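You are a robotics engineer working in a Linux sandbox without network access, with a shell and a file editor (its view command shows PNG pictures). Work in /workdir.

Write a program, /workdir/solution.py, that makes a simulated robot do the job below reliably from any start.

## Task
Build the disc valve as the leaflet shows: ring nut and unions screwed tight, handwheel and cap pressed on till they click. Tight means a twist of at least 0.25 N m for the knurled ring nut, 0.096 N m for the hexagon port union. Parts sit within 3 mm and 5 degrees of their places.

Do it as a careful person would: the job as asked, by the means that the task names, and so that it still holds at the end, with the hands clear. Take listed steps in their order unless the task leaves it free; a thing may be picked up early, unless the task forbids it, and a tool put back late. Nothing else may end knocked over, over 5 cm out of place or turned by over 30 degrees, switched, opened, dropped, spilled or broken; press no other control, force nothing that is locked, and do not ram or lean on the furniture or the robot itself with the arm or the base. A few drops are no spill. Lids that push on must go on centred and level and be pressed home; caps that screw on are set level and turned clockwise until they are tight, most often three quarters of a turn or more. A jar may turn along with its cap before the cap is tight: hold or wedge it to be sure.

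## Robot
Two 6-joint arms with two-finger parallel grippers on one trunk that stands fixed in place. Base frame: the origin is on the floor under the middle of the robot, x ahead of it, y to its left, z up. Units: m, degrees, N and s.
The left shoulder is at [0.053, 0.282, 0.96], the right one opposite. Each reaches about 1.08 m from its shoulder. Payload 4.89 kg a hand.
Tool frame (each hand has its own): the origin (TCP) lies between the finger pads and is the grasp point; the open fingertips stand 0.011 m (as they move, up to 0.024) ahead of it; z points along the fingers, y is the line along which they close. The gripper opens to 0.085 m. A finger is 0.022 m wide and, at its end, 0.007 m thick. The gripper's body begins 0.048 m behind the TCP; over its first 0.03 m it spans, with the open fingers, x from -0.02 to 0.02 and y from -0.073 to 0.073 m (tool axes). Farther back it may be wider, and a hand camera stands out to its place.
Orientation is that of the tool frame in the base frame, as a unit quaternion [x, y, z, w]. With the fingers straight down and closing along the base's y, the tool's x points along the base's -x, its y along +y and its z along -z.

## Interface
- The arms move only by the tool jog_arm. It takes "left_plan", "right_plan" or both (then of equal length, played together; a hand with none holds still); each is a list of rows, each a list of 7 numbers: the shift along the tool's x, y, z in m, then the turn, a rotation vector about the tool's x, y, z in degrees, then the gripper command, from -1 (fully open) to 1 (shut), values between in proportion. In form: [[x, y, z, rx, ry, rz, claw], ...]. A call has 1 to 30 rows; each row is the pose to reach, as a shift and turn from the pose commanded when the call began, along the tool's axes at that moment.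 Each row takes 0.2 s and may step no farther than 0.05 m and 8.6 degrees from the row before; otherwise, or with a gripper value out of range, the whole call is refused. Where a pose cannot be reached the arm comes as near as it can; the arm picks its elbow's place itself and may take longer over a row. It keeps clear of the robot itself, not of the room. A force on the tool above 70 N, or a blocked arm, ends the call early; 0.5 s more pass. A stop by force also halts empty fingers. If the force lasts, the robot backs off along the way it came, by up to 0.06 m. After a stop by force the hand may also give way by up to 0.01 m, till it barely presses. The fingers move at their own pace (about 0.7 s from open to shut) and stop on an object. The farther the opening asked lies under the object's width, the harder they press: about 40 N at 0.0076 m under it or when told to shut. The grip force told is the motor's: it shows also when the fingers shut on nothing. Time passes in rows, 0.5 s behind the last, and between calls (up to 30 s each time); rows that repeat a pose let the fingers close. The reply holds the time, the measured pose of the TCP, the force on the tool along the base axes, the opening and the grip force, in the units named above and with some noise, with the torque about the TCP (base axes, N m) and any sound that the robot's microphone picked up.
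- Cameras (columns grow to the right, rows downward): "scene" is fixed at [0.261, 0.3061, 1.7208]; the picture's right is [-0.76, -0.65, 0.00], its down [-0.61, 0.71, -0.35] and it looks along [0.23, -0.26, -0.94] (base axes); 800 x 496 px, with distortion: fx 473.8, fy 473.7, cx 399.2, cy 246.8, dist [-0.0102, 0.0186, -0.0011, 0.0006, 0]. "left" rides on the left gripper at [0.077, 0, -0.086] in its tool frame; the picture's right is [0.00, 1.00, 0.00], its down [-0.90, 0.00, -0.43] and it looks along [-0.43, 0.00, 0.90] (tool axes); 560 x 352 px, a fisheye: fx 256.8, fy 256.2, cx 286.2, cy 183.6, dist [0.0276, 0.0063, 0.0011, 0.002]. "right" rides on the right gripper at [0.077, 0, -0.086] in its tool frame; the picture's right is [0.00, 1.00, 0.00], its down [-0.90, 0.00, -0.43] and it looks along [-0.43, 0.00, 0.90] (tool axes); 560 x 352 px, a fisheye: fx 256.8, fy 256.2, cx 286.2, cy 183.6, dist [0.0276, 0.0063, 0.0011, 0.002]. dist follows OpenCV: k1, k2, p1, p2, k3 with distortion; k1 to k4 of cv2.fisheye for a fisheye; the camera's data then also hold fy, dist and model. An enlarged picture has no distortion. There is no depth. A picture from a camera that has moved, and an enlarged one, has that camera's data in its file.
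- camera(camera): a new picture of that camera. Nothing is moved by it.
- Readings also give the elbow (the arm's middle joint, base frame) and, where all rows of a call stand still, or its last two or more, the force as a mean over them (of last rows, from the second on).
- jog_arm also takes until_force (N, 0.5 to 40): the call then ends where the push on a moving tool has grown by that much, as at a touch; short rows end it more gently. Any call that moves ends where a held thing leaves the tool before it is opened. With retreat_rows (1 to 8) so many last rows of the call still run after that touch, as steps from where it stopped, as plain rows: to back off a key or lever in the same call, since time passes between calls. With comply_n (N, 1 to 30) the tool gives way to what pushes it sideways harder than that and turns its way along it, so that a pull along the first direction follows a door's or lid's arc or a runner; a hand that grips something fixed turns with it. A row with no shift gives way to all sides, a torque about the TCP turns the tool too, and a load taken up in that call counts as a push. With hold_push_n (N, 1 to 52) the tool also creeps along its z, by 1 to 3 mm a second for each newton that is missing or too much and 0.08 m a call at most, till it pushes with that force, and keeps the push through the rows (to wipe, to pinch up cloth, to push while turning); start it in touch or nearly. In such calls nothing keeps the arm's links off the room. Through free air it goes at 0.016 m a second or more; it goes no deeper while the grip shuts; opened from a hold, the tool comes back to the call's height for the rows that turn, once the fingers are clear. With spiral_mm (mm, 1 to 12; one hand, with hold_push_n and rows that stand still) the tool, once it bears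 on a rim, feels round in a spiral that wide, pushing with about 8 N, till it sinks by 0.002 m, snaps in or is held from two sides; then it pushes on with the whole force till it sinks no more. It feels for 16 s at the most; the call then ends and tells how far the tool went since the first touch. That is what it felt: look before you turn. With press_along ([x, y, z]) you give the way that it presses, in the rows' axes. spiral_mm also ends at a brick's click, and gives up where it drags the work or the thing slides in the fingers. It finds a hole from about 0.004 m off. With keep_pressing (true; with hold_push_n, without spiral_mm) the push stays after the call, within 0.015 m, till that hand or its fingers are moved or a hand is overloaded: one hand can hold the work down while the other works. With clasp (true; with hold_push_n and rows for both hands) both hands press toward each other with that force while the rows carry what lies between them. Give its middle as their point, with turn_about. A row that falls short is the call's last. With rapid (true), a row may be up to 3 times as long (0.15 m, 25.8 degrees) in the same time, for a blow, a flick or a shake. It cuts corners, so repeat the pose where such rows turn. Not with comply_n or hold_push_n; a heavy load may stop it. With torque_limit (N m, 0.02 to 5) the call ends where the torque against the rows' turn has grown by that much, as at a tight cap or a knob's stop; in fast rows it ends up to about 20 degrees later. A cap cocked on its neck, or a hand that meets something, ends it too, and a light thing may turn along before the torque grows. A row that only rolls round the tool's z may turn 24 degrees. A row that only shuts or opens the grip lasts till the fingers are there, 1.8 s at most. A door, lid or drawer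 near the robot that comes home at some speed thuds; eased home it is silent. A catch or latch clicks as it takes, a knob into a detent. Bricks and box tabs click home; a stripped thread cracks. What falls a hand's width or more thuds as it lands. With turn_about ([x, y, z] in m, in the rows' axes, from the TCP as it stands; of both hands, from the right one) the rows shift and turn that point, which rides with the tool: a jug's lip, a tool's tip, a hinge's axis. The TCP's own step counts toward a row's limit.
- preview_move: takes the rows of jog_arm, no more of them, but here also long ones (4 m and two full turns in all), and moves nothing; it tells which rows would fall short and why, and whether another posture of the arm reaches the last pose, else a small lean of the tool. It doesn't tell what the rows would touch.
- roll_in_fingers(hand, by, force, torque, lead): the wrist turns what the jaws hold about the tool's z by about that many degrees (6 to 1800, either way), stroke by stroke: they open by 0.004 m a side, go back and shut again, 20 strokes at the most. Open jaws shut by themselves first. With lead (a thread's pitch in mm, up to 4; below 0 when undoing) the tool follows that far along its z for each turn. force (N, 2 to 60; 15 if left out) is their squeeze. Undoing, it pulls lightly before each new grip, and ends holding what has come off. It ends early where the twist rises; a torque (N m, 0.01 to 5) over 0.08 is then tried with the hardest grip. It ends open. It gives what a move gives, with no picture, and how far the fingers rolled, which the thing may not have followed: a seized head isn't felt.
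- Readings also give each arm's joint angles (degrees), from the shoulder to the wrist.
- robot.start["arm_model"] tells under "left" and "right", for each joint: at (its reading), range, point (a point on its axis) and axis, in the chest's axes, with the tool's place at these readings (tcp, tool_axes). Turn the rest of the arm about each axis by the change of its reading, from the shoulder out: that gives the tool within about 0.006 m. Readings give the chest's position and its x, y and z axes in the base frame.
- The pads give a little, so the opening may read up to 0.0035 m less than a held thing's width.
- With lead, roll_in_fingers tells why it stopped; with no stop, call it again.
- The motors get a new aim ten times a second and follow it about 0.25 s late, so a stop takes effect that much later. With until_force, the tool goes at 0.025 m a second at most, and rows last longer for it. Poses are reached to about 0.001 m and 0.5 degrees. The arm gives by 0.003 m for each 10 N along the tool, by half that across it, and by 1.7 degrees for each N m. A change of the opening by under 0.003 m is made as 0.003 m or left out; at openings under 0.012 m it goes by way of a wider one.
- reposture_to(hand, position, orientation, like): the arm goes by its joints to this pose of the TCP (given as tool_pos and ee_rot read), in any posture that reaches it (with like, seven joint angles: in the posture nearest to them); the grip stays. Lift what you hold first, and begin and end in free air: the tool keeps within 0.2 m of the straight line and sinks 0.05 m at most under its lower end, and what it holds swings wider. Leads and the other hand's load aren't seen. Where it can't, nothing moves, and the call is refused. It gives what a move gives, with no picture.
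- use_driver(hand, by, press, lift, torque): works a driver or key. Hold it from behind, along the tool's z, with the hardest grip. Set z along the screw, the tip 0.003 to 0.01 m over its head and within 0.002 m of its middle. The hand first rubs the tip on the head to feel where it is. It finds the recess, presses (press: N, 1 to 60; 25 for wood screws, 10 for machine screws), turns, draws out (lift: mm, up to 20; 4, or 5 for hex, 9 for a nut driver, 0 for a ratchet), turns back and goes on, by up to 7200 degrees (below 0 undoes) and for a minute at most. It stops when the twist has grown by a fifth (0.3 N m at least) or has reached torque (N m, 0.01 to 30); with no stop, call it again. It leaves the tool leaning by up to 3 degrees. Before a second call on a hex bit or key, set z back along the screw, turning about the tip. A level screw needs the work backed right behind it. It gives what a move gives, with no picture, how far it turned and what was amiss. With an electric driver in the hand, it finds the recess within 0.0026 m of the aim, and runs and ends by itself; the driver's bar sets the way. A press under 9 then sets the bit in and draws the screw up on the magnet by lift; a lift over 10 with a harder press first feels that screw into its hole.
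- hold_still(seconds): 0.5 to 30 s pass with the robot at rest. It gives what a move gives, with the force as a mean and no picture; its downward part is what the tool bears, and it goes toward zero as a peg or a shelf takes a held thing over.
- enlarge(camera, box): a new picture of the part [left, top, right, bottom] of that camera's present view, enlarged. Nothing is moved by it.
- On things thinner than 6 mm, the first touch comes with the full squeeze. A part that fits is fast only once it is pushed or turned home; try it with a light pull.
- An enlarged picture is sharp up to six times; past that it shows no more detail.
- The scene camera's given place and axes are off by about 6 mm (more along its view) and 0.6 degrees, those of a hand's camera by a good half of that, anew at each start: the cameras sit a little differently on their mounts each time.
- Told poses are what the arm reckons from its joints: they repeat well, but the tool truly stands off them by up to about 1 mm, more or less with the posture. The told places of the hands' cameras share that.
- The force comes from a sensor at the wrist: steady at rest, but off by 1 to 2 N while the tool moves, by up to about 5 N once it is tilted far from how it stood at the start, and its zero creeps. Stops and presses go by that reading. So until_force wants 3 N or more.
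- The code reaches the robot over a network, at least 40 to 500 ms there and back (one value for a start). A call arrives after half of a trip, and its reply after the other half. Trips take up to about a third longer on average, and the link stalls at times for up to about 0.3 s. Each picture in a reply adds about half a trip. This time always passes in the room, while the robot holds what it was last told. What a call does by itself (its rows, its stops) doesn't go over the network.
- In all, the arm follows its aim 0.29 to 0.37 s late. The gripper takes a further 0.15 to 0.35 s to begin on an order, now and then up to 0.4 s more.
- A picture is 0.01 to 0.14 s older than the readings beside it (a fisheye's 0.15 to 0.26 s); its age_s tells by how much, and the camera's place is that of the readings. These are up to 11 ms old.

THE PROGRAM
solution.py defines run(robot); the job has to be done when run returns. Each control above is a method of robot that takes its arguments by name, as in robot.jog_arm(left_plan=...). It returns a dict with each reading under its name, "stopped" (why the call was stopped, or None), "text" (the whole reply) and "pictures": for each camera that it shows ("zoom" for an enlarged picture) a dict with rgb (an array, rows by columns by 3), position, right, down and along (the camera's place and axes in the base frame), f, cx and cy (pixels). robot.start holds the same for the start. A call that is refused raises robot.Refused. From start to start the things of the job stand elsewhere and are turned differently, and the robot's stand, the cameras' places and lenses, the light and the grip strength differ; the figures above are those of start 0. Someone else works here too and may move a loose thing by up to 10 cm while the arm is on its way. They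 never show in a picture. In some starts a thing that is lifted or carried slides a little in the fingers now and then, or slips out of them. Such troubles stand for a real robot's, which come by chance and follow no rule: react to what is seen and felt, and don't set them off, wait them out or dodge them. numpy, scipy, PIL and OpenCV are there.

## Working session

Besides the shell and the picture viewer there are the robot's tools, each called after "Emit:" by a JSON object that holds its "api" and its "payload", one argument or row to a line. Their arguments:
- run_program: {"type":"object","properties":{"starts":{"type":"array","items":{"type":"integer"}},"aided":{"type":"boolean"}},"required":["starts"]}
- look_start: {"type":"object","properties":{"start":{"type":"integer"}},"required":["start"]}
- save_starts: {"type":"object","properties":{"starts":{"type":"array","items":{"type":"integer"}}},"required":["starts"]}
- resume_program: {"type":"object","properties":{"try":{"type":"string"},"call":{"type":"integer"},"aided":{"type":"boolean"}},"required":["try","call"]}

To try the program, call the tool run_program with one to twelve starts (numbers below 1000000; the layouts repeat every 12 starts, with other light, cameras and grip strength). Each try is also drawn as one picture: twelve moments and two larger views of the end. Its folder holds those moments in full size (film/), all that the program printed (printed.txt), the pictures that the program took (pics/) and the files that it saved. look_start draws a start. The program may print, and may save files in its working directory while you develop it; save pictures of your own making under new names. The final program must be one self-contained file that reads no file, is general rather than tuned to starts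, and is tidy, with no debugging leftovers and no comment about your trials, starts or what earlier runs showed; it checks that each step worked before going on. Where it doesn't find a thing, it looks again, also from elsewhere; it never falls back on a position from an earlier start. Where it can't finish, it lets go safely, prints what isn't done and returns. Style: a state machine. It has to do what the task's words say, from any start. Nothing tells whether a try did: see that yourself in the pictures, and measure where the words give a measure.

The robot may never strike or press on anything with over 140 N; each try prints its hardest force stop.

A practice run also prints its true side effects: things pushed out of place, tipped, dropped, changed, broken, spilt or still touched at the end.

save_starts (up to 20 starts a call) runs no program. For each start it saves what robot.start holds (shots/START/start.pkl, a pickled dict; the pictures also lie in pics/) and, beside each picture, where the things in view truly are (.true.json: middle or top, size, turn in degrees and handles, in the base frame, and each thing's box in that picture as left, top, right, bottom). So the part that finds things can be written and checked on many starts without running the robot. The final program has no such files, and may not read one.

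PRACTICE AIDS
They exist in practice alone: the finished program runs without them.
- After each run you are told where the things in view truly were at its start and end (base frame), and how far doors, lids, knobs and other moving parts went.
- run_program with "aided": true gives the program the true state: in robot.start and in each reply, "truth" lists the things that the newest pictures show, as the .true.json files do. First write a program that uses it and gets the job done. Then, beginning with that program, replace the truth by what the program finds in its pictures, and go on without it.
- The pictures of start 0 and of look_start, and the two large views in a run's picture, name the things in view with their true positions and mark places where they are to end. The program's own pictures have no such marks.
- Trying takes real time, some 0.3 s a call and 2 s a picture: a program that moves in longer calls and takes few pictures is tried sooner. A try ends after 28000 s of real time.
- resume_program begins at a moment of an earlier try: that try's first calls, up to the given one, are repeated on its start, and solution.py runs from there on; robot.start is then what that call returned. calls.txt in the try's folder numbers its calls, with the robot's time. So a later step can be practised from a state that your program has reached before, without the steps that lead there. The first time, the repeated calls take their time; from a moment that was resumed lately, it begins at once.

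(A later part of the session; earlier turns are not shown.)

Emit:
{"api": "run_program", "payload": {
  "starts": [101,102,103,104,105,106],
  "aided": false
}}

```text
start 101: the program ran to its end; ended at 985 s after 495 calls; force stops 0; side effects: none; picture: runs/036_start101/film.png
truly, at the start (base frame, m): blue valve body middle [0.401, 0.069, 0.759], turned -136.0 degrees; white valve seat middle [0.591, 0.025, 0.761], turned -25.0 degrees; slotted valve spindle middle [0.495, -0.071, 0.781], turned -24.0 degrees; bronze thrust bearing middle [0.517, 0.144, 0.747], turned -53.0 degrees; brass valve bonnet middle [0.543, -0.023, 0.771], turned 148.0 degrees; knurled ring nut middle [0.538, 0.076, 0.763], turned 64.0 degrees; hexagon port union middle [0.308, 0.185, 0.748], turned 148.0 degrees; hexagon port union middle [0.438, 0.268, 0.748], turned -158.0 degrees; red valve handwheel middle [0.463, 0.019, 0.765], turned 85.0 degrees; white handwheel cap middle [0.473, 0.176, 0.748], turned -98.0 degrees; wooden gauge case middle [0.634, 0.206, 0.753], turned -135.0 degrees; disc valve leaflet middle [0.707, -0.056, 0.873], turned -135.0 degrees; steel ring gauge middle [0.549, 0.379, 0.751], turned -121.0 degrees; steel plug gauge middle [0.477, 0.3, 0.78], turned 169.0 degrees; black kit board middle [0.516, 0.004, 0.748], turned -135.0 degrees; black kit board middle [0.356, 0.165, 0.748], turned -135.0 degrees
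truly, at the end (base frame, m): blue valve body middle [0.405, 0.073, 0.759], turned -140.0 degrees; white valve seat middle [0.405, 0.073, 0.761], turned -118.0 degrees; slotted valve spindle middle [0.405, 0.073, 0.791], turned -35.0 degrees; bronze thrust bearing middle [0.405, 0.073, 0.777], turned -5.0 degrees; brass valve bonnet middle [0.405, 0.073, 0.787], turned 151.0 degrees; knurled ring nut middle [0.405, 0.073, 0.78], turned -147.0 degrees; hexagon port union middle [0.363, 0.038, 0.771], turned -155.0 degrees; hexagon port union middle [0.446, 0.107, 0.771], turned -138.0 degrees; red valve handwheel middle [0.405, 0.073, 0.822], turned 85.0 degrees; white handwheel cap middle [0.405, 0.073, 0.833], turned -94.0 degrees; black kit board middle [0.356, 0.165, 0.748], turned -135.0 degrees; black kit board middle [0.516, 0.004, 0.748], turned -135.0 degrees; steel plug gauge middle [0.477, 0.3, 0.78], turned 169.0 degrees; wooden gauge case middle [0.634, 0.206, 0.753], turned -135.0 degrees; disc valve leaflet middle [0.707, -0.056, 0.873], turned -135.0 degrees; steel ring gauge middle [0.549, 0.379, 0.751], turned -121.0 degrees
The valve is built.

start 102: the program ran to its end; ended at 1169 s after 501 calls; force stops 0; side effects: none; picture: runs/036_start102/film.png
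truly, at the start (base frame, m): blue valve body middle [0.464, 0.09, 0.759], turned 47.0 degrees; white valve seat middle [0.632, 0.002, 0.761], turned -25.0 degrees; slotted valve spindle middle [0.536, -0.094, 0.781], turned -24.0 degrees; bronze thrust bearing middle [0.373, 0.212, 0.747], turned 87.0 degrees; brass valve bonnet middle [0.584, -0.046, 0.771], turned 148.0 degrees; knurled ring nut middle [0.578, 0.052, 0.763], turned 65.0 degrees; hexagon port union middle [0.473, 0.238, 0.748], turned 24.0 degrees; hexagon port union middle [0.464, 0.186, 0.75], turned 40.0 degrees; red valve handwheel middle [0.285, 0.105, 0.749], turned -108.0 degrees; white handwheel cap middle [0.335, 0.167, 0.748], turned 47.0 degrees; steel plug gauge middle [0.512, 0.264, 0.78], turned 169.0 degrees; steel ring gauge middle [0.584, 0.344, 0.751], turned -121.0 degrees; disc valve leaflet middle [0.742, -0.092, 0.873], turned -135.0 degrees; wooden gauge case middle [0.669, 0.171, 0.753], turned -135.0 degrees; black kit board middle [0.557, -0.019, 0.748], turned -135.0 degrees; black kit board middle [0.391, 0.129, 0.748], turned -135.0 degrees
truly, at the end (base frame, m): blue valve body middle [0.463, 0.088, 0.759], turned 40.0 degrees; white valve seat middle [0.463, 0.088, 0.761], turned -117.0 degrees; slotted valve spindle middle [0.463, 0.088, 0.791], turned -26.0 degrees; bronze thrust bearing middle [0.462, 0.087, 0.777], turned 73.0 degrees; brass valve bonnet middle [0.463, 0.087, 0.787], turned 81.0 degrees; knurled ring nut middle [0.463, 0.088, 0.78], turned -147.0 degrees; hexagon port union middle [0.504, 0.123, 0.771], turned -175.0 degrees; hexagon port union middle [0.422, 0.053, 0.771], turned -147.0 degrees; red valve handwheel middle [0.463, 0.088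, 0.822], turned -94.0 degrees; white handwheel cap middle [0.462, 0.088, 0.834], turned 53.0 degrees; black kit board middle [0.391, 0.129, 0.748], turned -135.0 degrees; steel plug gauge middle [0.512, 0.264, 0.78], turned 169.0 degrees; black kit board middle [0.557, -0.019, 0.748], turned -135.0 degrees; wooden gauge case middle [0.669, 0.171, 0.753], turned -135.0 degrees; steel ring gauge middle [0.584, 0.344, 0.751], turned -121.0 degrees; disc valve leaflet middle [0.742, -0.092, 0.873], turned -135.0 degrees
inspect: the bonnet is not where it was
The valve is built.

start 103: the program ran to its end; ended at 957 s after 473 calls; force stops 0; side effects: none; picture: runs/036_start103/film.png
truly, at the start (base frame, m): blue valve body middle [0.485, 0.019, 0.759], turned -139.0 degrees; white valve seat middle [0.444, 0.122, 0.755], turned 139.0 degrees; slotted valve spindle middle [0.515, -0.172, 0.781], turned -29.0 degrees; bronze thrust bearing middle [0.412, 0.079, 0.763], turned -83.0 degrees; brass valve bonnet middle [0.567, -0.128, 0.771], turned 143.0 degrees; knurled ring nut middle [0.57, -0.03, 0.763], turned 60.0 degrees; hexagon port union middle [0.406, 0.191, 0.748], turned 32.0 degrees; hexagon port union middle [0.356, 0.141, 0.748], turned 24.0 degrees; red valve handwheel middle [0.359, 0.005, 0.765], turned 178.0 degrees; white handwheel cap middle [0.275, 0.045, 0.748], turned 79.0 degrees; steel plug gauge middle [0.512, 0.194, 0.78], turned 169.0 degrees; wooden gauge case middle [0.669, 0.1, 0.753], turned -135.0 degrees; steel ring gauge middle [0.584, 0.273, 0.751], turned -121.0 degrees; disc valve leaflet middle [0.742, -0.162, 0.873], turned -135.0 degrees; black kit board middle [0.542, -0.099, 0.748], turned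 -140.0 degrees; black kit board middle [0.383, 0.055, 0.748], turned -136.0 degrees
truly, at the end (base frame, m): blue valve body middle [0.486, 0.018, 0.759], turned -143.0 degrees; white valve seat middle [0.485, 0.018, 0.761], turned -136.0 degrees; slotted valve spindle middle [0.486, 0.018, 0.791], turned -36.0 degrees; bronze thrust bearing middle [0.485, 0.018, 0.777], turned -81.0 degrees; brass valve bonnet middle [0.486, 0.018, 0.787], turned 145.0 degrees; knurled ring nut middle [0.486, 0.018, 0.78], turned -149.0 degrees; hexagon port union middle [0.529, 0.05, 0.771], turned 172.0 degrees; hexagon port union middle [0.442, -0.015, 0.771], turned -143.0 degrees; red valve handwheel middle [0.486, 0.018, 0.822], turned 171.0 degrees; white handwheel cap middle [0.485, 0.018, 0.834], turned 82.0 degrees; black kit board middle [0.383, 0.055, 0.748], turned -136.0 degrees; steel plug gauge middle [0.512, 0.194, 0.78], turned 169.0 degrees; black kit board middle [0.542, -0.099, 0.748], turned -140.0 degrees; wooden gauge case middle [0.669, 0.1, 0.753], turned -135.0 degrees; disc valve leaflet middle [0.742, -0.162, 0.873], turned -135.0 degrees; steel ring gauge middle [0.584, 0.273, 0.751], turned -121.0 degrees
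The valve is built.

start 104: the program ran to its end; ended at 1158 s after 511 calls; force stops 0; side effects: none; picture: runs/036_start104/film.png
truly, at the start (base frame, m): blue valve body middle [0.505, -0.351, 0.759], turned -179.0 degrees; white valve seat middle [0.614, -0.495, 0.761], turned 5.0 degrees; slotted valve spindle middle [0.45, -0.5, 0.781], turned -69.0 degrees; bronze thrust bearing middle [0.418, -0.274, 0.747], turned 166.0 degrees; brass valve bonnet middle [0.518, -0.5, 0.771], turned 103.0 degrees; knurled ring nut middle [0.584, -0.427, 0.763], turned 19.0 degrees; hexagon port union middle [0.612, -0.288, 0.748], turned 170.0 degrees; hexagon port union middle [0.645, -0.226, 0.748], turned 12.0 degrees; red valve handwheel middle [0.584, -0.216, 0.765], turned 57.0 degrees; white handwheel cap middle [0.473, -0.175, 0.748], turned 108.0 degrees; black kit board middle [0.518, -0.462, 0.748], turned 180.0 degrees; disc valve leaflet middle [0.61, -0.64, 0.873], turned 180.0 degrees; steel plug gauge middle [0.699, -0.225, 0.78], turned 124.0 degrees; black kit board middle [0.518, -0.235, 0.748], turned -180.0 degrees; steel ring gauge middle [0.806, -0.22, 0.751], turned -166.0 degrees; wooden gauge case middle [0.744, -0.402, 0.753], turned 180.0 degrees
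truly, at the end (base frame, m): blue valve body middle [0.504, -0.353, 0.759], turned 176.0 degrees; white valve seat middle [0.504, -0.353, 0.761], turned -72.0 degrees; slotted valve spindle middle [0.504, -0.353, 0.791], turned -41.0 degrees; bronze thrust bearing middle [0.504, -0.353, 0.777], turned 175.0 degrees; brass valve bonnet middle [0.504, -0.353, 0.787], turned 157.0 degrees; knurled ring nut middle [0.504, -0.353, 0.78], turned -140.0 degrees; hexagon port union middle [0.45, -0.349, 0.771], turned -127.0 degrees; hexagon port union middle [0.557, -0.356, 0.771], turned -101.0 degrees; red valve handwheel middle [0.504, -0.353, 0.822], turned 71.0 degrees; white handwheel cap middle [0.504, -0.353, 0.833], turned 109.0 degrees; black kit board middle [0.518, -0.462, 0.748], turned -180.0 degrees; black kit board middle [0.518, -0.235, 0.748], turned 180.0 degrees; steel plug gauge middle [0.699, -0.225, 0.78], turned 124.0 degrees; disc valve leaflet middle [0.61, -0.64, 0.873], turned 180.0 degrees; wooden gauge case middle [0.744, -0.402, 0.753], turned 180.0 degrees; steel ring gauge middle [0.806, -0.22, 0.751], turned -166.0 degrees
The valve is built.

start 105: the program ran to its end; ended at 1024 s after 506 calls; force stops 0; side effects: none; picture: runs/036_start105/film.png
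truly, at the start (base frame, m): blue valve body middle [0.532, 0.059, 0.759], turned -135.0 degrees; white valve seat middle [0.629, 0.058, 0.761], turned 174.0 degrees; slotted valve spindle middle [0.588, -0.1, 0.781], turned -28.0 degrees; bronze thrust bearing middle [0.478, 0.079, 0.747], turned 135.0 degrees; brass valve bonnet middle [0.58, 0.002, 0.771], turned 30.0 degrees; knurled ring nut middle [0.422, 0.185, 0.756], turned 177.0 degrees; hexagon port union middle [0.524, 0.144, 0.748], turned 57.0 degrees; hexagon port union middle [0.44, -0.007, 0.748], turned 119.0 degrees; red valve handwheel middle [0.539, -0.046, 0.765], turned 58.0 degrees; white handwheel cap middle [0.513, 0.262, 0.748], turned -73.0 degrees; steel ring gauge middle [0.655, 0.344, 0.751], turned -121.0 degrees; steel plug gauge middle [0.583, 0.264, 0.78], turned 169.0 degrees; wooden gauge case middle [0.74, 0.171, 0.753], turned -135.0 degrees; black kit board middle [0.614, -0.027, 0.748], turned -139.0 degrees; disc valve leaflet middle [0.815, -0.095, 0.873], turned -134.0 degrees; black kit board middle [0.453, 0.145, 0.748], turned -142.0 degrees
truly, at the end (base frame, m): blue valve body middle [0.535, 0.058, 0.759], turned -141.0 degrees; white valve seat middle [0.535, 0.059, 0.761], turned 103.0 degrees; slotted valve spindle middle [0.535, 0.058, 0.791], turned -29.0 degrees; bronze thrust bearing middle [0.535, 0.058, 0.777], turned 156.0 degrees; brass valve bonnet middle [0.535, 0.058, 0.787], turned 26.0 degrees; knurled ring nut middle [0.535, 0.058, 0.78], turned -39.0 degrees; hexagon port union middle [0.576, 0.092, 0.771], turned -141.0 degrees; hexagon port union middle [0.493, 0.024, 0.771], turned -147.0 degrees; red valve handwheel middle [0.535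, 0.058, 0.822], turned 54.0 degrees; white handwheel cap middle [0.535, 0.058, 0.833], turned -67.0 degrees; black kit board middle [0.614, -0.027, 0.748], turned -139.0 degrees; black kit board middle [0.453, 0.145, 0.748], turned -142.0 degrees; steel plug gauge middle [0.583, 0.264, 0.78], turned 169.0 degrees; wooden gauge case middle [0.74, 0.171, 0.753], turned -135.0 degrees; disc valve leaflet middle [0.815, -0.095, 0.873], turned -134.0 degrees; steel ring gauge middle [0.655, 0.344, 0.751], turned -121.0 degrees
The valve is built.

start 106: the program ran to its end; ended at 978 s after 498 calls; force stops 0; side effects: none; picture: runs/036_start106/film.png
truly, at the start (base frame, m): blue valve body middle [0.532, 0.059, 0.759], turned -135.0 degrees; white valve seat middle [0.482, -0.041, 0.745], turned 45.0 degrees; slotted valve spindle middle [0.601, -0.106, 0.781], turned -24.0 degrees; bronze thrust bearing middle [0.55, 0.226, 0.747], turned -48.0 degrees; brass valve bonnet middle [0.649, -0.058, 0.771], turned 148.0 degrees; knurled ring nut middle [0.607, 0.033, 0.763], turned -146.0 degrees; hexagon port union middle [0.505, 0.168, 0.748], turned 145.0 degrees; hexagon port union middle [0.395, 0.171, 0.748], turned -59.0 degrees; red valve handwheel middle [0.549, -0.055, 0.765], turned 61.0 degrees; white handwheel cap middle [0.414, 0.025, 0.748], turned 121.0 degrees; steel ring gauge middle [0.655, 0.344, 0.751], turned -121.0 degrees; steel plug gauge middle [0.583, 0.264, 0.78], turned 169.0 degrees; wooden gauge case middle [0.74, 0.171, 0.753], turned -135.0 degrees; black kit board middle [0.622, -0.031, 0.748], turned -135.0 degrees; disc valve leaflet middle [0.812, -0.096, 0.873], turned -135.0 degrees; black kit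 board middle [0.439, 0.158, 0.748], turned -134.0 degrees
truly, at the end (base frame, m): blue valve body middle [0.534, 0.058, 0.759], turned -146.0 degrees; white valve seat middle [0.534, 0.059, 0.761], turned -26.0 degrees; slotted valve spindle middle [0.535, 0.058, 0.791], turned -38.0 degrees; bronze thrust bearing middle [0.535, 0.058, 0.777], turned -122.0 degrees; brass valve bonnet middle [0.534, 0.058, 0.787], turned 132.0 degrees; knurled ring nut middle [0.534, 0.058, 0.78], turned -9.0 degrees; hexagon port union middle [0.49, 0.028, 0.771], turned -149.0 degrees; hexagon port union middle [0.579, 0.089, 0.771], turned -134.0 degrees; red valve handwheel middle [0.535, 0.058, 0.822], turned 49.0 degrees; white handwheel cap middle [0.535, 0.058, 0.834], turned 116.0 degrees; black kit board middle [0.622, -0.031, 0.748], turned -135.0 degrees; black kit board middle [0.439, 0.158, 0.748], turned -134.0 degrees; steel plug gauge middle [0.583, 0.264, 0.78], turned 169.0 degrees; wooden gauge case middle [0.74, 0.171, 0.753], turned -135.0 degrees; disc valve leaflet middle [0.812, -0.096, 0.873], turned -135.0 degrees; steel ring gauge middle [0.655, 0.344, 0.751], turned -121.0 degrees
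The valve is built.
```

```bash
cd /workdir; ls runs/036_start101 runs/036_start101/film; cat > dev/ends.py <<'EOF'
import sys,glob,cv2,numpy as np
ims=[]
for d in sorted(glob.glob('/workdir/runs/%s_start*'%sys.argv[1])):
    im=cv2.imread(sorted(glob.glob(d+'/pics/*_zoom.png'))[-2]); im=cv2.resize(im,(520,520)); cv2.putText(im,d.split('/')[-1],(5,24),0,.8,(0,255,255),2); ims.append(im)
while len(ims)%3: ims.append(ims[0]*0)
cv2.imwrite('/tmp/m.jpg',np.vstack([np.hstack(ims[k:k+3]) for k in range(0,len(ims),3)]))
EOF
python3 dev/ends.py 036
```

```text
runs/036_start101:
calls.txt
film
film.png
pics
printed.txt
solution.py

runs/036_start101/film:
00_0s.png
01_45s.png
02_78s.png
03_113s.png
04_162s.png
05_237s.png
06_310s.png
07_433s.png
08_604s.png
09_789s.png
10_876s.png
11_985s.png
```

View /tmp/m.jpg

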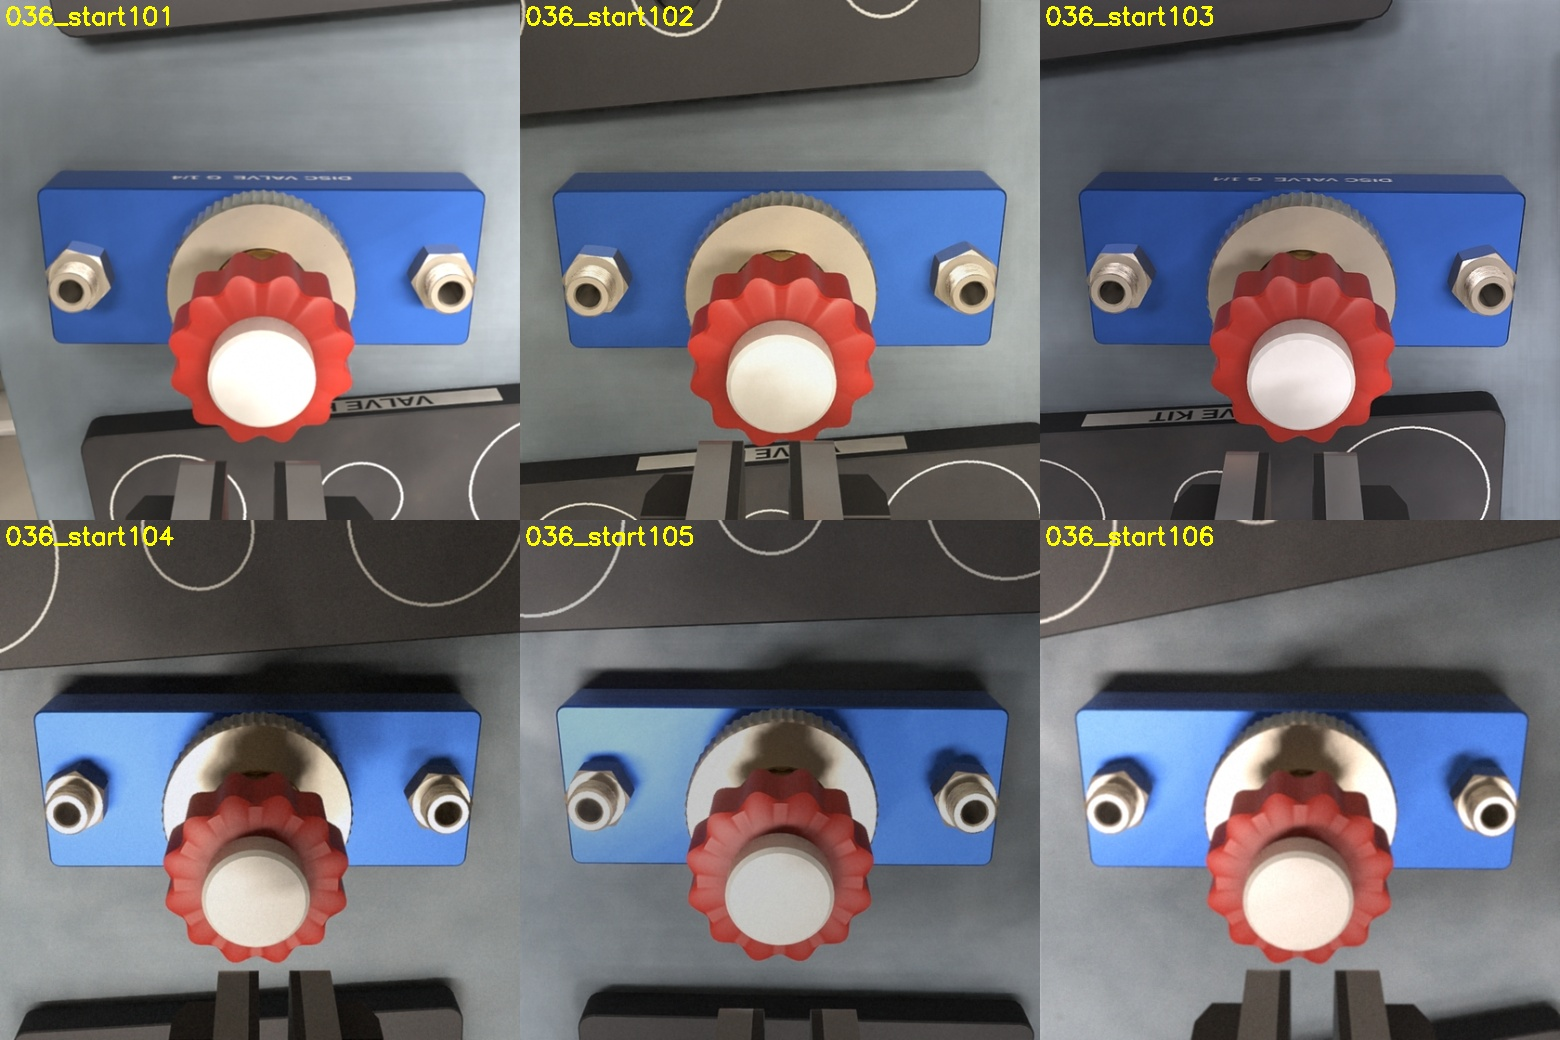

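View /workdir/runs/036_start102/film.png

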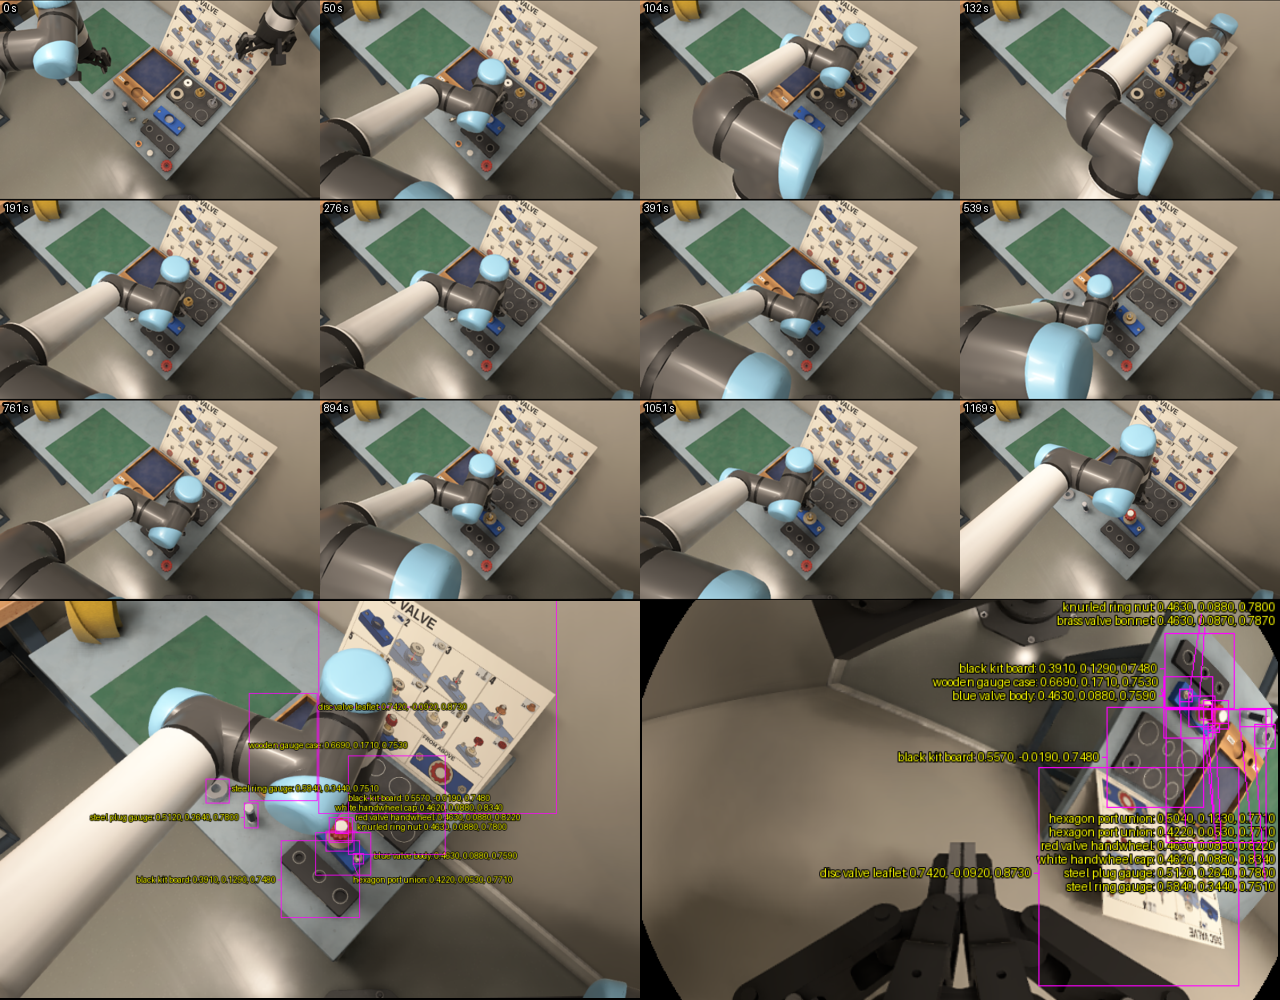

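```bash
cd /workdir; md5sum solution.py; wc -l solution.py; ls
```

```text
2c6d12beee507cfc9c1dfc9dd32ee978  solution.py
2303 solution.py
__pycache__
dev
pics
runs
shots
solution.py
src
start0
```

Emit:
{"api": "run_program", "payload": {
  "starts": [107,108,109,110,111,112],
  "aided": false
}}

```text
start 107: the program ran to its end; ended at 987 s after 479 calls; force stops 0; side effects: none; picture: runs/037_start107/film.png
truly, at the start (base frame, m): blue valve body middle [0.477, 0.027, 0.759], turned 54.0 degrees; white valve seat middle [0.626, -0.081, 0.761], turned -25.0 degrees; slotted valve spindle middle [0.53, -0.177, 0.781], turned -24.0 degrees; bronze thrust bearing middle [0.33, 0.072, 0.747], turned -105.0 degrees; brass valve bonnet middle [0.578, -0.129, 0.771], turned 148.0 degrees; knurled ring nut middle [0.576, -0.018, 0.763], turned -8.0 degrees; hexagon port union middle [0.37, 0.102, 0.748], turned 155.0 degrees; hexagon port union middle [0.402, 0.159, 0.748], turned -55.0 degrees; red valve handwheel middle [0.36, -0.013, 0.765], turned -142.0 degrees; white handwheel cap middle [0.457, 0.182, 0.748], turned -72.0 degrees; steel plug gauge middle [0.512, 0.194, 0.78], turned 169.0 degrees; steel ring gauge middle [0.584, 0.273, 0.751], turned -121.0 degrees; wooden gauge case middle [0.669, 0.1, 0.753], turned -135.0 degrees; disc valve leaflet middle [0.742, -0.162, 0.873], turned -135.0 degrees; black kit board middle [0.552, -0.102, 0.748], turned -135.0 degrees; black kit board middle [0.391, 0.059, 0.748], turned -135.0 degrees
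truly, at the end (base frame, m): blue valve body middle [0.475, 0.026, 0.759], turned 47.0 degrees; white valve seat middle [0.475, 0.026, 0.761], turned -81.0 degrees; slotted valve spindle middle [0.475, 0.026, 0.791], turned -28.0 degrees; bronze thrust bearing middle [0.476, 0.026, 0.777], turned -106.0 degrees; brass valve bonnet middle [0.475, 0.026, 0.787], turned 145.0 degrees; knurled ring nut middle [0.475, 0.026, 0.78], turned 129.0 degrees; hexagon port union middle [0.438, -0.013, 0.771], turned -152.0 degrees; hexagon port union middle [0.512, 0.066, 0.771], turned -138.0 degrees; red valve handwheel middle [0.475, 0.026, 0.822], turned -118.0 degrees; white handwheel cap middle [0.475, 0.026, 0.833], turned -123.0 degrees; black kit board middle [0.391, 0.059, 0.748], turned -135.0 degrees; steel plug gauge middle [0.512, 0.194, 0.78], turned 169.0 degrees; black kit board middle [0.552, -0.102, 0.748], turned -135.0 degrees; wooden gauge case middle [0.669, 0.1, 0.753], turned -135.0 degrees; disc valve leaflet middle [0.742, -0.162, 0.873], turned -135.0 degrees; steel ring gauge middle [0.584, 0.273, 0.751], turned -121.0 degrees
The valve is built.

start 108: the program ran to its end; ended at 1168 s after 505 calls; force stops 0; side effects: none; picture: runs/037_start108/film.png
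truly, at the start (base frame, m): blue valve body middle [0.514, 0.05, 0.759], turned -134.0 degrees; white valve seat middle [0.604, 0.021, 0.761], turned 126.0 degrees; slotted valve spindle middle [0.566, -0.141, 0.781], turned -24.0 degrees; bronze thrust bearing middle [0.423, 0.047, 0.763], turned -79.0 degrees; brass valve bonnet middle [0.614, -0.093, 0.771], turned 148.0 degrees; knurled ring nut middle [0.363, 0.124, 0.747], turned 145.0 degrees; hexagon port union middle [0.431, 0.141, 0.749], turned 135.0 degrees; hexagon port union middle [0.314, 0.056, 0.748], turned 37.0 degrees; red valve handwheel middle [0.484, -0.091, 0.765], turned 135.0 degrees; white handwheel cap middle [0.474, 0.213, 0.748], turned 29.0 degrees; steel plug gauge middle [0.547, 0.229, 0.78], turned 169.0 degrees; steel ring gauge middle [0.619, 0.308, 0.751], turned -121.0 degrees; black kit board middle [0.587, -0.066, 0.748], turned -135.0 degrees; black kit board middle [0.434, 0.088, 0.748], turned -135.0 degrees; wooden gauge case middle [0.704, 0.136, 0.753], turned -135.0 degrees; disc valve leaflet middle [0.778, -0.127, 0.873], turned -135.0 degrees
truly, at the end (base frame, m): blue valve body middle [0.515, 0.05, 0.759], turned -142.0 degrees; white valve seat middle [0.515, 0.05, 0.761], turned 60.0 degrees; slotted valve spindle middle [0.515, 0.05, 0.791], turned -29.0 degrees; bronze thrust bearing middle [0.515, 0.05, 0.777], turned -81.0 degrees; brass valve bonnet middle [0.515, 0.05, 0.787], turned 85.0 degrees; knurled ring nut middle [0.515, 0.05, 0.78], turned -78.0 degrees; hexagon port union middle [0.473, 0.017, 0.771], turned 32.0 degrees; hexagon port union middle [0.557, 0.084, 0.771], turned -141.0 degrees; red valve handwheel middle [0.515, 0.05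, 0.822], turned 145.0 degrees; white handwheel cap middle [0.515, 0.051, 0.834], turned 19.0 degrees; black kit board middle [0.434, 0.088, 0.748], turned -135.0 degrees; steel plug gauge middle [0.547, 0.229, 0.78], turned 169.0 degrees; black kit board middle [0.587, -0.066, 0.748], turned -135.0 degrees; wooden gauge case middle [0.704, 0.136, 0.753], turned -135.0 degrees; disc valve leaflet middle [0.778, -0.127, 0.873], turned -135.0 degrees; steel ring gauge middle [0.619, 0.308, 0.751], turned -121.0 degrees
inspect: the bonnet is not where it was
The valve is built.

start 109: the program ran to its end; ended at 1119 s after 545 calls; force stops 0; side effects: none; picture: runs/037_start109/film.png
truly, at the start (base frame, m): blue valve body middle [0.492, 0.002, 0.759], turned -134.0 degrees; white valve seat middle [0.662, -0.045, 0.761], turned -25.0 degrees; slotted valve spindle middle [0.566, -0.141, 0.781], turned -24.0 degrees; bronze thrust bearing middle [0.56, -0.044, 0.763], turned -129.0 degrees; brass valve bonnet middle [0.554, 0.11, 0.757], turned -101.0 degrees; knurled ring nut middle [0.609, 0.005, 0.763], turned 64.0 degrees; hexagon port union middle [0.367, 0.005, 0.748], turned -103.0 degrees; hexagon port union middle [0.593, 0.077, 0.748], turned 162.0 degrees; red valve handwheel middle [0.489, -0.093, 0.765], turned -138.0 degrees; white handwheel cap middle [0.348, 0.111, 0.748], turned 160.0 degrees; steel plug gauge middle [0.547, 0.229, 0.78], turned 169.0 degrees; black kit board middle [0.441, 0.09, 0.748], turned -138.0 degrees; wooden gauge case middle [0.704, 0.136, 0.753], turned -135.0 degrees; steel ring gauge middle [0.619, 0.308, 0.751], turned -121.0 degrees; black kit board middle [0.587, -0.066, 0.748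], turned -135.0 degrees; disc valve leaflet middle [0.778, -0.127, 0.873], turned -135.0 degrees
truly, at the end (base frame, m): blue valve body middle [0.494, 0.002, 0.759], turned -140.0 degrees; white valve seat middle [0.494, 0.002, 0.761], turned -87.0 degrees; slotted valve spindle middle [0.494, 0.002, 0.791], turned -35.0 degrees; bronze thrust bearing middle [0.494, 0.003, 0.777], turned -129.0 degrees; brass valve bonnet middle [0.494, 0.003, 0.787], turned 140.0 degrees; knurled ring nut middle [0.494, 0.002, 0.78], turned -158.0 degrees; hexagon port union middle [0.453, -0.033, 0.771], turned -157.0 degrees; hexagon port union middle [0.535, 0.037, 0.771], turned -147.0 degrees; red valve handwheel middle [0.494, 0.002, 0.822], turned 175.0 degrees; white handwheel cap middle [0.494, 0.002, 0.834], turned 160.0 degrees; black kit board middle [0.441, 0.09, 0.748], turned -138.0 degrees; black kit board middle [0.587, -0.066, 0.748], turned -135.0 degrees; steel plug gauge middle [0.547, 0.229, 0.78], turned 169.0 degrees; wooden gauge case middle [0.704, 0.136, 0.753], turned -135.0 degrees; disc valve leaflet middle [0.778, -0.127, 0.873], turned -135.0 degrees; steel ring gauge middle [0.619, 0.308, 0.751], turned -121.0 degrees
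inspect: the handwheel is not where it was
The valve is built.

start 110: the program ran to its end; ended at 897 s after 466 calls; force stops 0; side effects: none; picture: runs/037_start110/film.png
truly, at the start (base frame, m): blue valve body middle [0.47, -0.007, 0.759], turned -136.0 degrees; white valve seat middle [0.626, -0.081, 0.761], turned -25.0 degrees; slotted valve spindle middle [0.53, -0.177, 0.781], turned -24.0 degrees; bronze thrust bearing middle [0.307, 0.057, 0.747], turned -110.0 degrees; brass valve bonnet middle [0.578, -0.129, 0.771], turned 148.0 degrees; knurled ring nut middle [0.564, -0.011, 0.763], turned 42.0 degrees; hexagon port union middle [0.356, 0.123, 0.748], turned 27.0 degrees; hexagon port union middle [0.474, 0.079, 0.748], turned -35.0 degrees; red valve handwheel middle [0.432, 0.155, 0.758], turned -54.0 degrees; white handwheel cap middle [0.369, -0.049, 0.748], turned 61.0 degrees; steel plug gauge middle [0.512, 0.194, 0.78], turned 169.0 degrees; steel ring gauge middle [0.584, 0.273, 0.751], turned -121.0 degrees; disc valve leaflet middle [0.742, -0.162, 0.873], turned -135.0 degrees; wooden gauge case middle [0.669, 0.1, 0.753], turned -135.0 degrees; black kit board middle [0.552, -0.102, 0.748], turned -135.0 degrees; black kit board middle [0.391, 0.059, 0.748], turned -135.0 degrees
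truly, at the end (base frame, m): blue valve body middle [0.469, -0.007, 0.759], turned -143.0 degrees; white valve seat middle [0.469, -0.007, 0.761], turned 17.0 degrees; slotted valve spindle middle [0.468, -0.007, 0.791], turned -34.0 degrees; bronze thrust bearing middle [0.468, -0.007, 0.777], turned -115.0 degrees; brass valve bonnet middle [0.468, -0.007, 0.787], turned 144.0 degrees; knurled ring nut middle [0.469, -0.007, 0.78], turned 66.0 degrees; hexagon port union middle [0.511, 0.026, 0.771], turned -87.0 degrees; hexagon port union middle [0.426, -0.039, 0.771], turned 101.0 degrees; red valve handwheel middle [0.468, -0.007, 0.822], turned 24.0 degrees; white handwheel cap middle [0.469, -0.007, 0.834], turned 65.0 degrees; black kit board middle [0.391, 0.059, 0.748], turned -135.0 degrees; black kit board middle [0.552, -0.102, 0.748], turned -135.0 degrees; steel plug gauge middle [0.512, 0.194, 0.78], turned 169.0 degrees; wooden gauge case middle [0.669, 0.1, 0.753], turned -135.0 degrees; disc valve leaflet middle [0.742, -0.162, 0.873], turned -135.0 degrees; steel ring gauge middle [0.584, 0.273, 0.751], turned -121.0 degrees
The valve is built.

start 111: the program ran to its end; ended at 908 s after 474 calls; force stops 0; side effects: none; picture: runs/037_start111/film.png
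truly, at the start (base frame, m): blue valve body middle [0.467, -0.001, 0.759], turned 39.0 degrees; white valve seat middle [0.557, 0.064, 0.745], turned -112.0 degrees; slotted valve spindle middle [0.566, -0.141, 0.781], turned -24.0 degrees; bronze thrust bearing middle [0.523, 0.125, 0.747], turned -38.0 degrees; brass valve bonnet middle [0.614, -0.093, 0.771], turned 148.0 degrees; knurled ring nut middle [0.609, 0.005, 0.763], turned 64.0 degrees; hexagon port union middle [0.446, 0.206, 0.748], turned -161.0 degrees; hexagon port union middle [0.366, 0.096, 0.748], turned -42.0 degrees; red valve handwheel middle [0.513, -0.091, 0.765], turned 61.0 degrees; white handwheel cap middle [0.369, 0.017, 0.748], turned 75.0 degrees; steel plug gauge middle [0.547, 0.229, 0.78], turned 169.0 degrees; wooden gauge case middle [0.704, 0.136, 0.753], turned -135.0 degrees; disc valve leaflet middle [0.778, -0.127, 0.873], turned -135.0 degrees; steel ring gauge middle [0.619, 0.308, 0.751], turned -121.0 degrees; black kit board middle [0.426, 0.094, 0.748], turned -135.0 degrees; black kit board middle [0.587, -0.066, 0.748], turned -135.0 degrees
truly, at the end (base frame, m): blue valve body middle [0.464, -0.003, 0.759], turned 32.0 degrees; white valve seat middle [0.464, -0.003, 0.761], turned -178.0 degrees; slotted valve spindle middle [0.464, -0.003, 0.791], turned -28.0 degrees; bronze thrust bearing middle [0.464, -0.003, 0.777], turned -53.0 degrees; brass valve bonnet middle [0.464, -0.003, 0.787], turned 147.0 degrees; knurled ring nut middle [0.464, -0.003, 0.78], turned -148.0 degrees; hexagon port union middle [0.51, 0.025, 0.771], turned -143.0 degrees; hexagon port union middle [0.418, -0.032, 0.771], turned -97.0 degrees; red valve handwheel middle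 [0.464, -0.003, 0.822], turned 47.0 degrees; white handwheel cap middle [0.464, -0.003, 0.833], turned 147.0 degrees; black kit board middle [0.426, 0.094, 0.748], turned -135.0 degrees; black kit board middle [0.587, -0.066, 0.748], turned -135.0 degrees; steel plug gauge middle [0.547, 0.229, 0.78], turned 169.0 degrees; wooden gauge case middle [0.704, 0.136, 0.753], turned -135.0 degrees; disc valve leaflet middle [0.778, -0.127, 0.873], turned -135.0 degrees; steel ring gauge middle [0.619, 0.308, 0.751], turned -121.0 degrees
The valve is built.

start 112: the program ran to its end; ended at 1046 s after 502 calls; force stops 0; side effects: none; picture: runs/037_start112/film.png
truly, at the start (base frame, m): blue valve body middle [0.558, 0.142, 0.759], turned -136.0 degrees; white valve seat middle [0.688, 0.058, 0.761], turned -25.0 degrees; slotted valve spindle middle [0.593, -0.039, 0.781], turned -24.0 degrees; bronze thrust bearing middle [0.528, 0.329, 0.747], turned 166.0 degrees; brass valve bonnet middle [0.64, 0.009, 0.771], turned 148.0 degrees; knurled ring nut middle [0.419, 0.12, 0.756], turned -53.0 degrees; hexagon port union middle [0.475, 0.132, 0.748], turned 115.0 degrees; hexagon port union middle [0.389, 0.193, 0.748], turned 16.0 degrees; red valve handwheel middle [0.533, 0.018, 0.765], turned 13.0 degrees; white handwheel cap middle [0.333, 0.176, 0.748], turned 179.0 degrees; steel plug gauge middle [0.583, 0.335, 0.78], turned 169.0 degrees; disc valve leaflet middle [0.813, -0.021, 0.873], turned -135.0 degrees; steel ring gauge middle [0.655, 0.414, 0.751], turned -121.0 degrees; wooden gauge case middle [0.74, 0.242, 0.753], turned -135.0 degrees; black kit board middle [0.613, 0.036, 0.748], turned -134.0 degrees; black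 kit board middle [0.465, 0.2, 0.748], turned -138.0 degrees
truly, at the end (base frame, m): blue valve body middle [0.559, 0.14, 0.759], turned -142.0 degrees; white valve seat middle [0.559, 0.14, 0.761], turned -97.0 degrees; slotted valve spindle middle [0.559, 0.14, 0.791], turned -30.0 degrees; bronze thrust bearing middle [0.559, 0.14, 0.777], turned 138.0 degrees; brass valve bonnet middle [0.559, 0.14, 0.787], turned 143.0 degrees; knurled ring nut middle [0.559, 0.14, 0.78], turned 118.0 degrees; hexagon port union middle [0.517, 0.107, 0.771], turned -81.0 degrees; hexagon port union middle [0.602, 0.173, 0.771], turned 47.0 degrees; red valve handwheel middle [0.559, 0.14, 0.822], turned 23.0 degrees; white handwheel cap middle [0.559, 0.14, 0.833], turned -150.0 degrees; black kit board middle [0.465, 0.2, 0.748], turned -138.0 degrees; black kit board middle [0.613, 0.036, 0.748], turned -134.0 degrees; steel plug gauge middle [0.583, 0.335, 0.78], turned 169.0 degrees; wooden gauge case middle [0.74, 0.242, 0.753], turned -135.0 degrees; disc valve leaflet middle [0.813, -0.021, 0.873], turned -135.0 degrees; steel ring gauge middle [0.655, 0.414, 0.751], turned -121.0 degrees
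The valve is built.
```

```bash
cd /workdir; python3 dev/ends.py 037; ls runs/037_start107; head -c 1500 runs/037_start107/calls.txt; echo; tail -n 25 runs/037_start107/calls.txt | cut -c1-260; for s in 107 108 109 110 111 112; do echo == $s; cat runs/037_start$s/printed.txt; done; md5sum solution.py
```

```text
calls.txt
film
film.png
pics
printed.txt
solution.py
1 2.0 s jog_arm
2 3.8 s jog_arm
3 3.9 s camera
4 6.1 s jog_arm
5 8.7 s jog_arm
6 8.8 s enlarge
7 17.8 s jog_arm
8 21.3 s jog_arm
9 21.4 s enlarge
10 24.7 s jog_arm
11 24.8 s enlarge
12 28.6 s jog_arm
13 28.8 s enlarge
14 34.3 s jog_arm
15 34.4 s enlarge
16 42.5 s jog_arm
17 42.6 s enlarge
18 47.6 s jog_arm
19 47.7 s enlarge
20 47.9 s enlarge
21 48.1 s enlarge
22 48.3 s enlarge
23 52.5 s jog_arm
24 52.6 s enlarge
25 52.9 s enlarge
26 53.0 s enlarge
27 53.2 s enlarge
28 76.3 s jog_arm
29 77.9 s jog_arm
30 78.1 s enlarge
31 80.6 s jog_arm
32 80.7 s enlarge
33 88.5 s jog_arm
34 88.7 s enlarge
35 90.9 s jog_arm
36 91.1 s enlarge
37 93.0 s jog_arm
38 94.7 s jog_arm
39 94.8 s enlarge
40 98.4 s jog_arm
41 100.6 s jog_arm
42 105.1 s jog_arm
43 105.2 s enlarge
44 105.5 s enlarge
45 107.4 s jog_arm
46 109.4 s jog_arm
47 110.8 s jog_arm
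48 112.0 s jog_arm
49 113.4 s jog_arm
50 113.5 s enlarge
51 114.4 s enlarge
52 117.3 s jog_arm
53 117.5 s enlarge
54 119.6 s jog_arm
55 119.7 s enlarge
56 121.5 s jog_arm
57 123.2 s jog_arm
58 123.3 s enlarge
59 126.7 s jog_arm
60 128.0 s jog_arm
61 132.1 s jog_arm
62 132.2 s enlarge
63 134.1 s enlarge
64 136.0 s jog_arm
65 139.2 s jog_arm
66 141.0 s jog_arm
67 142.2 s jog_arm
68 144.8 s jog_arm
69 144.9 s enlarge
70 145.6 s enlarge
71 149.1 s jog_arm
72 149.2 s enlarge
73 151.8 s jog_arm
74 151.9 s enlarge
75 153.6 s jog_arm
76 155.1 s jog_arm
77 155.3 s enlarge
78 158.8 s jog_arm
79 160.4 s jog_arm
80 164.9 s jog_arm
81 165.0 s enlarge
82 165.3 s enlarg
455 945.0 s jog_arm
456 951.8 s jog_arm
457 956.4 s jog_arm
458 956.6 s enlarge
459 957.7 s enlarge
460 959.7 s jog_arm
461 961.7 s jog_arm
462 963.1 s jog_arm
463 964.3 s jog_arm
464 966.7 s jog_arm
465 966.8 s enlarge
466 967.6 s enlarge
467 969.2 s jog_arm
468 971.4 s jog_arm
469 972.5 s hold_still
470 974.2 s jog_arm
471 976.4 s jog_arm
472 978.6 s jog_arm
473 980.8 s jog_arm
474 982.0 s jog_arm
475 983.0 s jog_arm
476 984.6 s jog_arm
477 984.8 s enlarge
478 985.5 s enlarge
479 987.4 s jog_arm
== 107
The valve is built.
== 108
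inspect: the bonnet is not where it was
The valve is built.
== 109
inspect: the handwheel is not where it was
The valve is built.
== 110
The valve is built.
== 111
The valve is built.
== 112
The valve is built.
2c6d12beee507cfc9c1dfc9dd32ee978  solution.py
```

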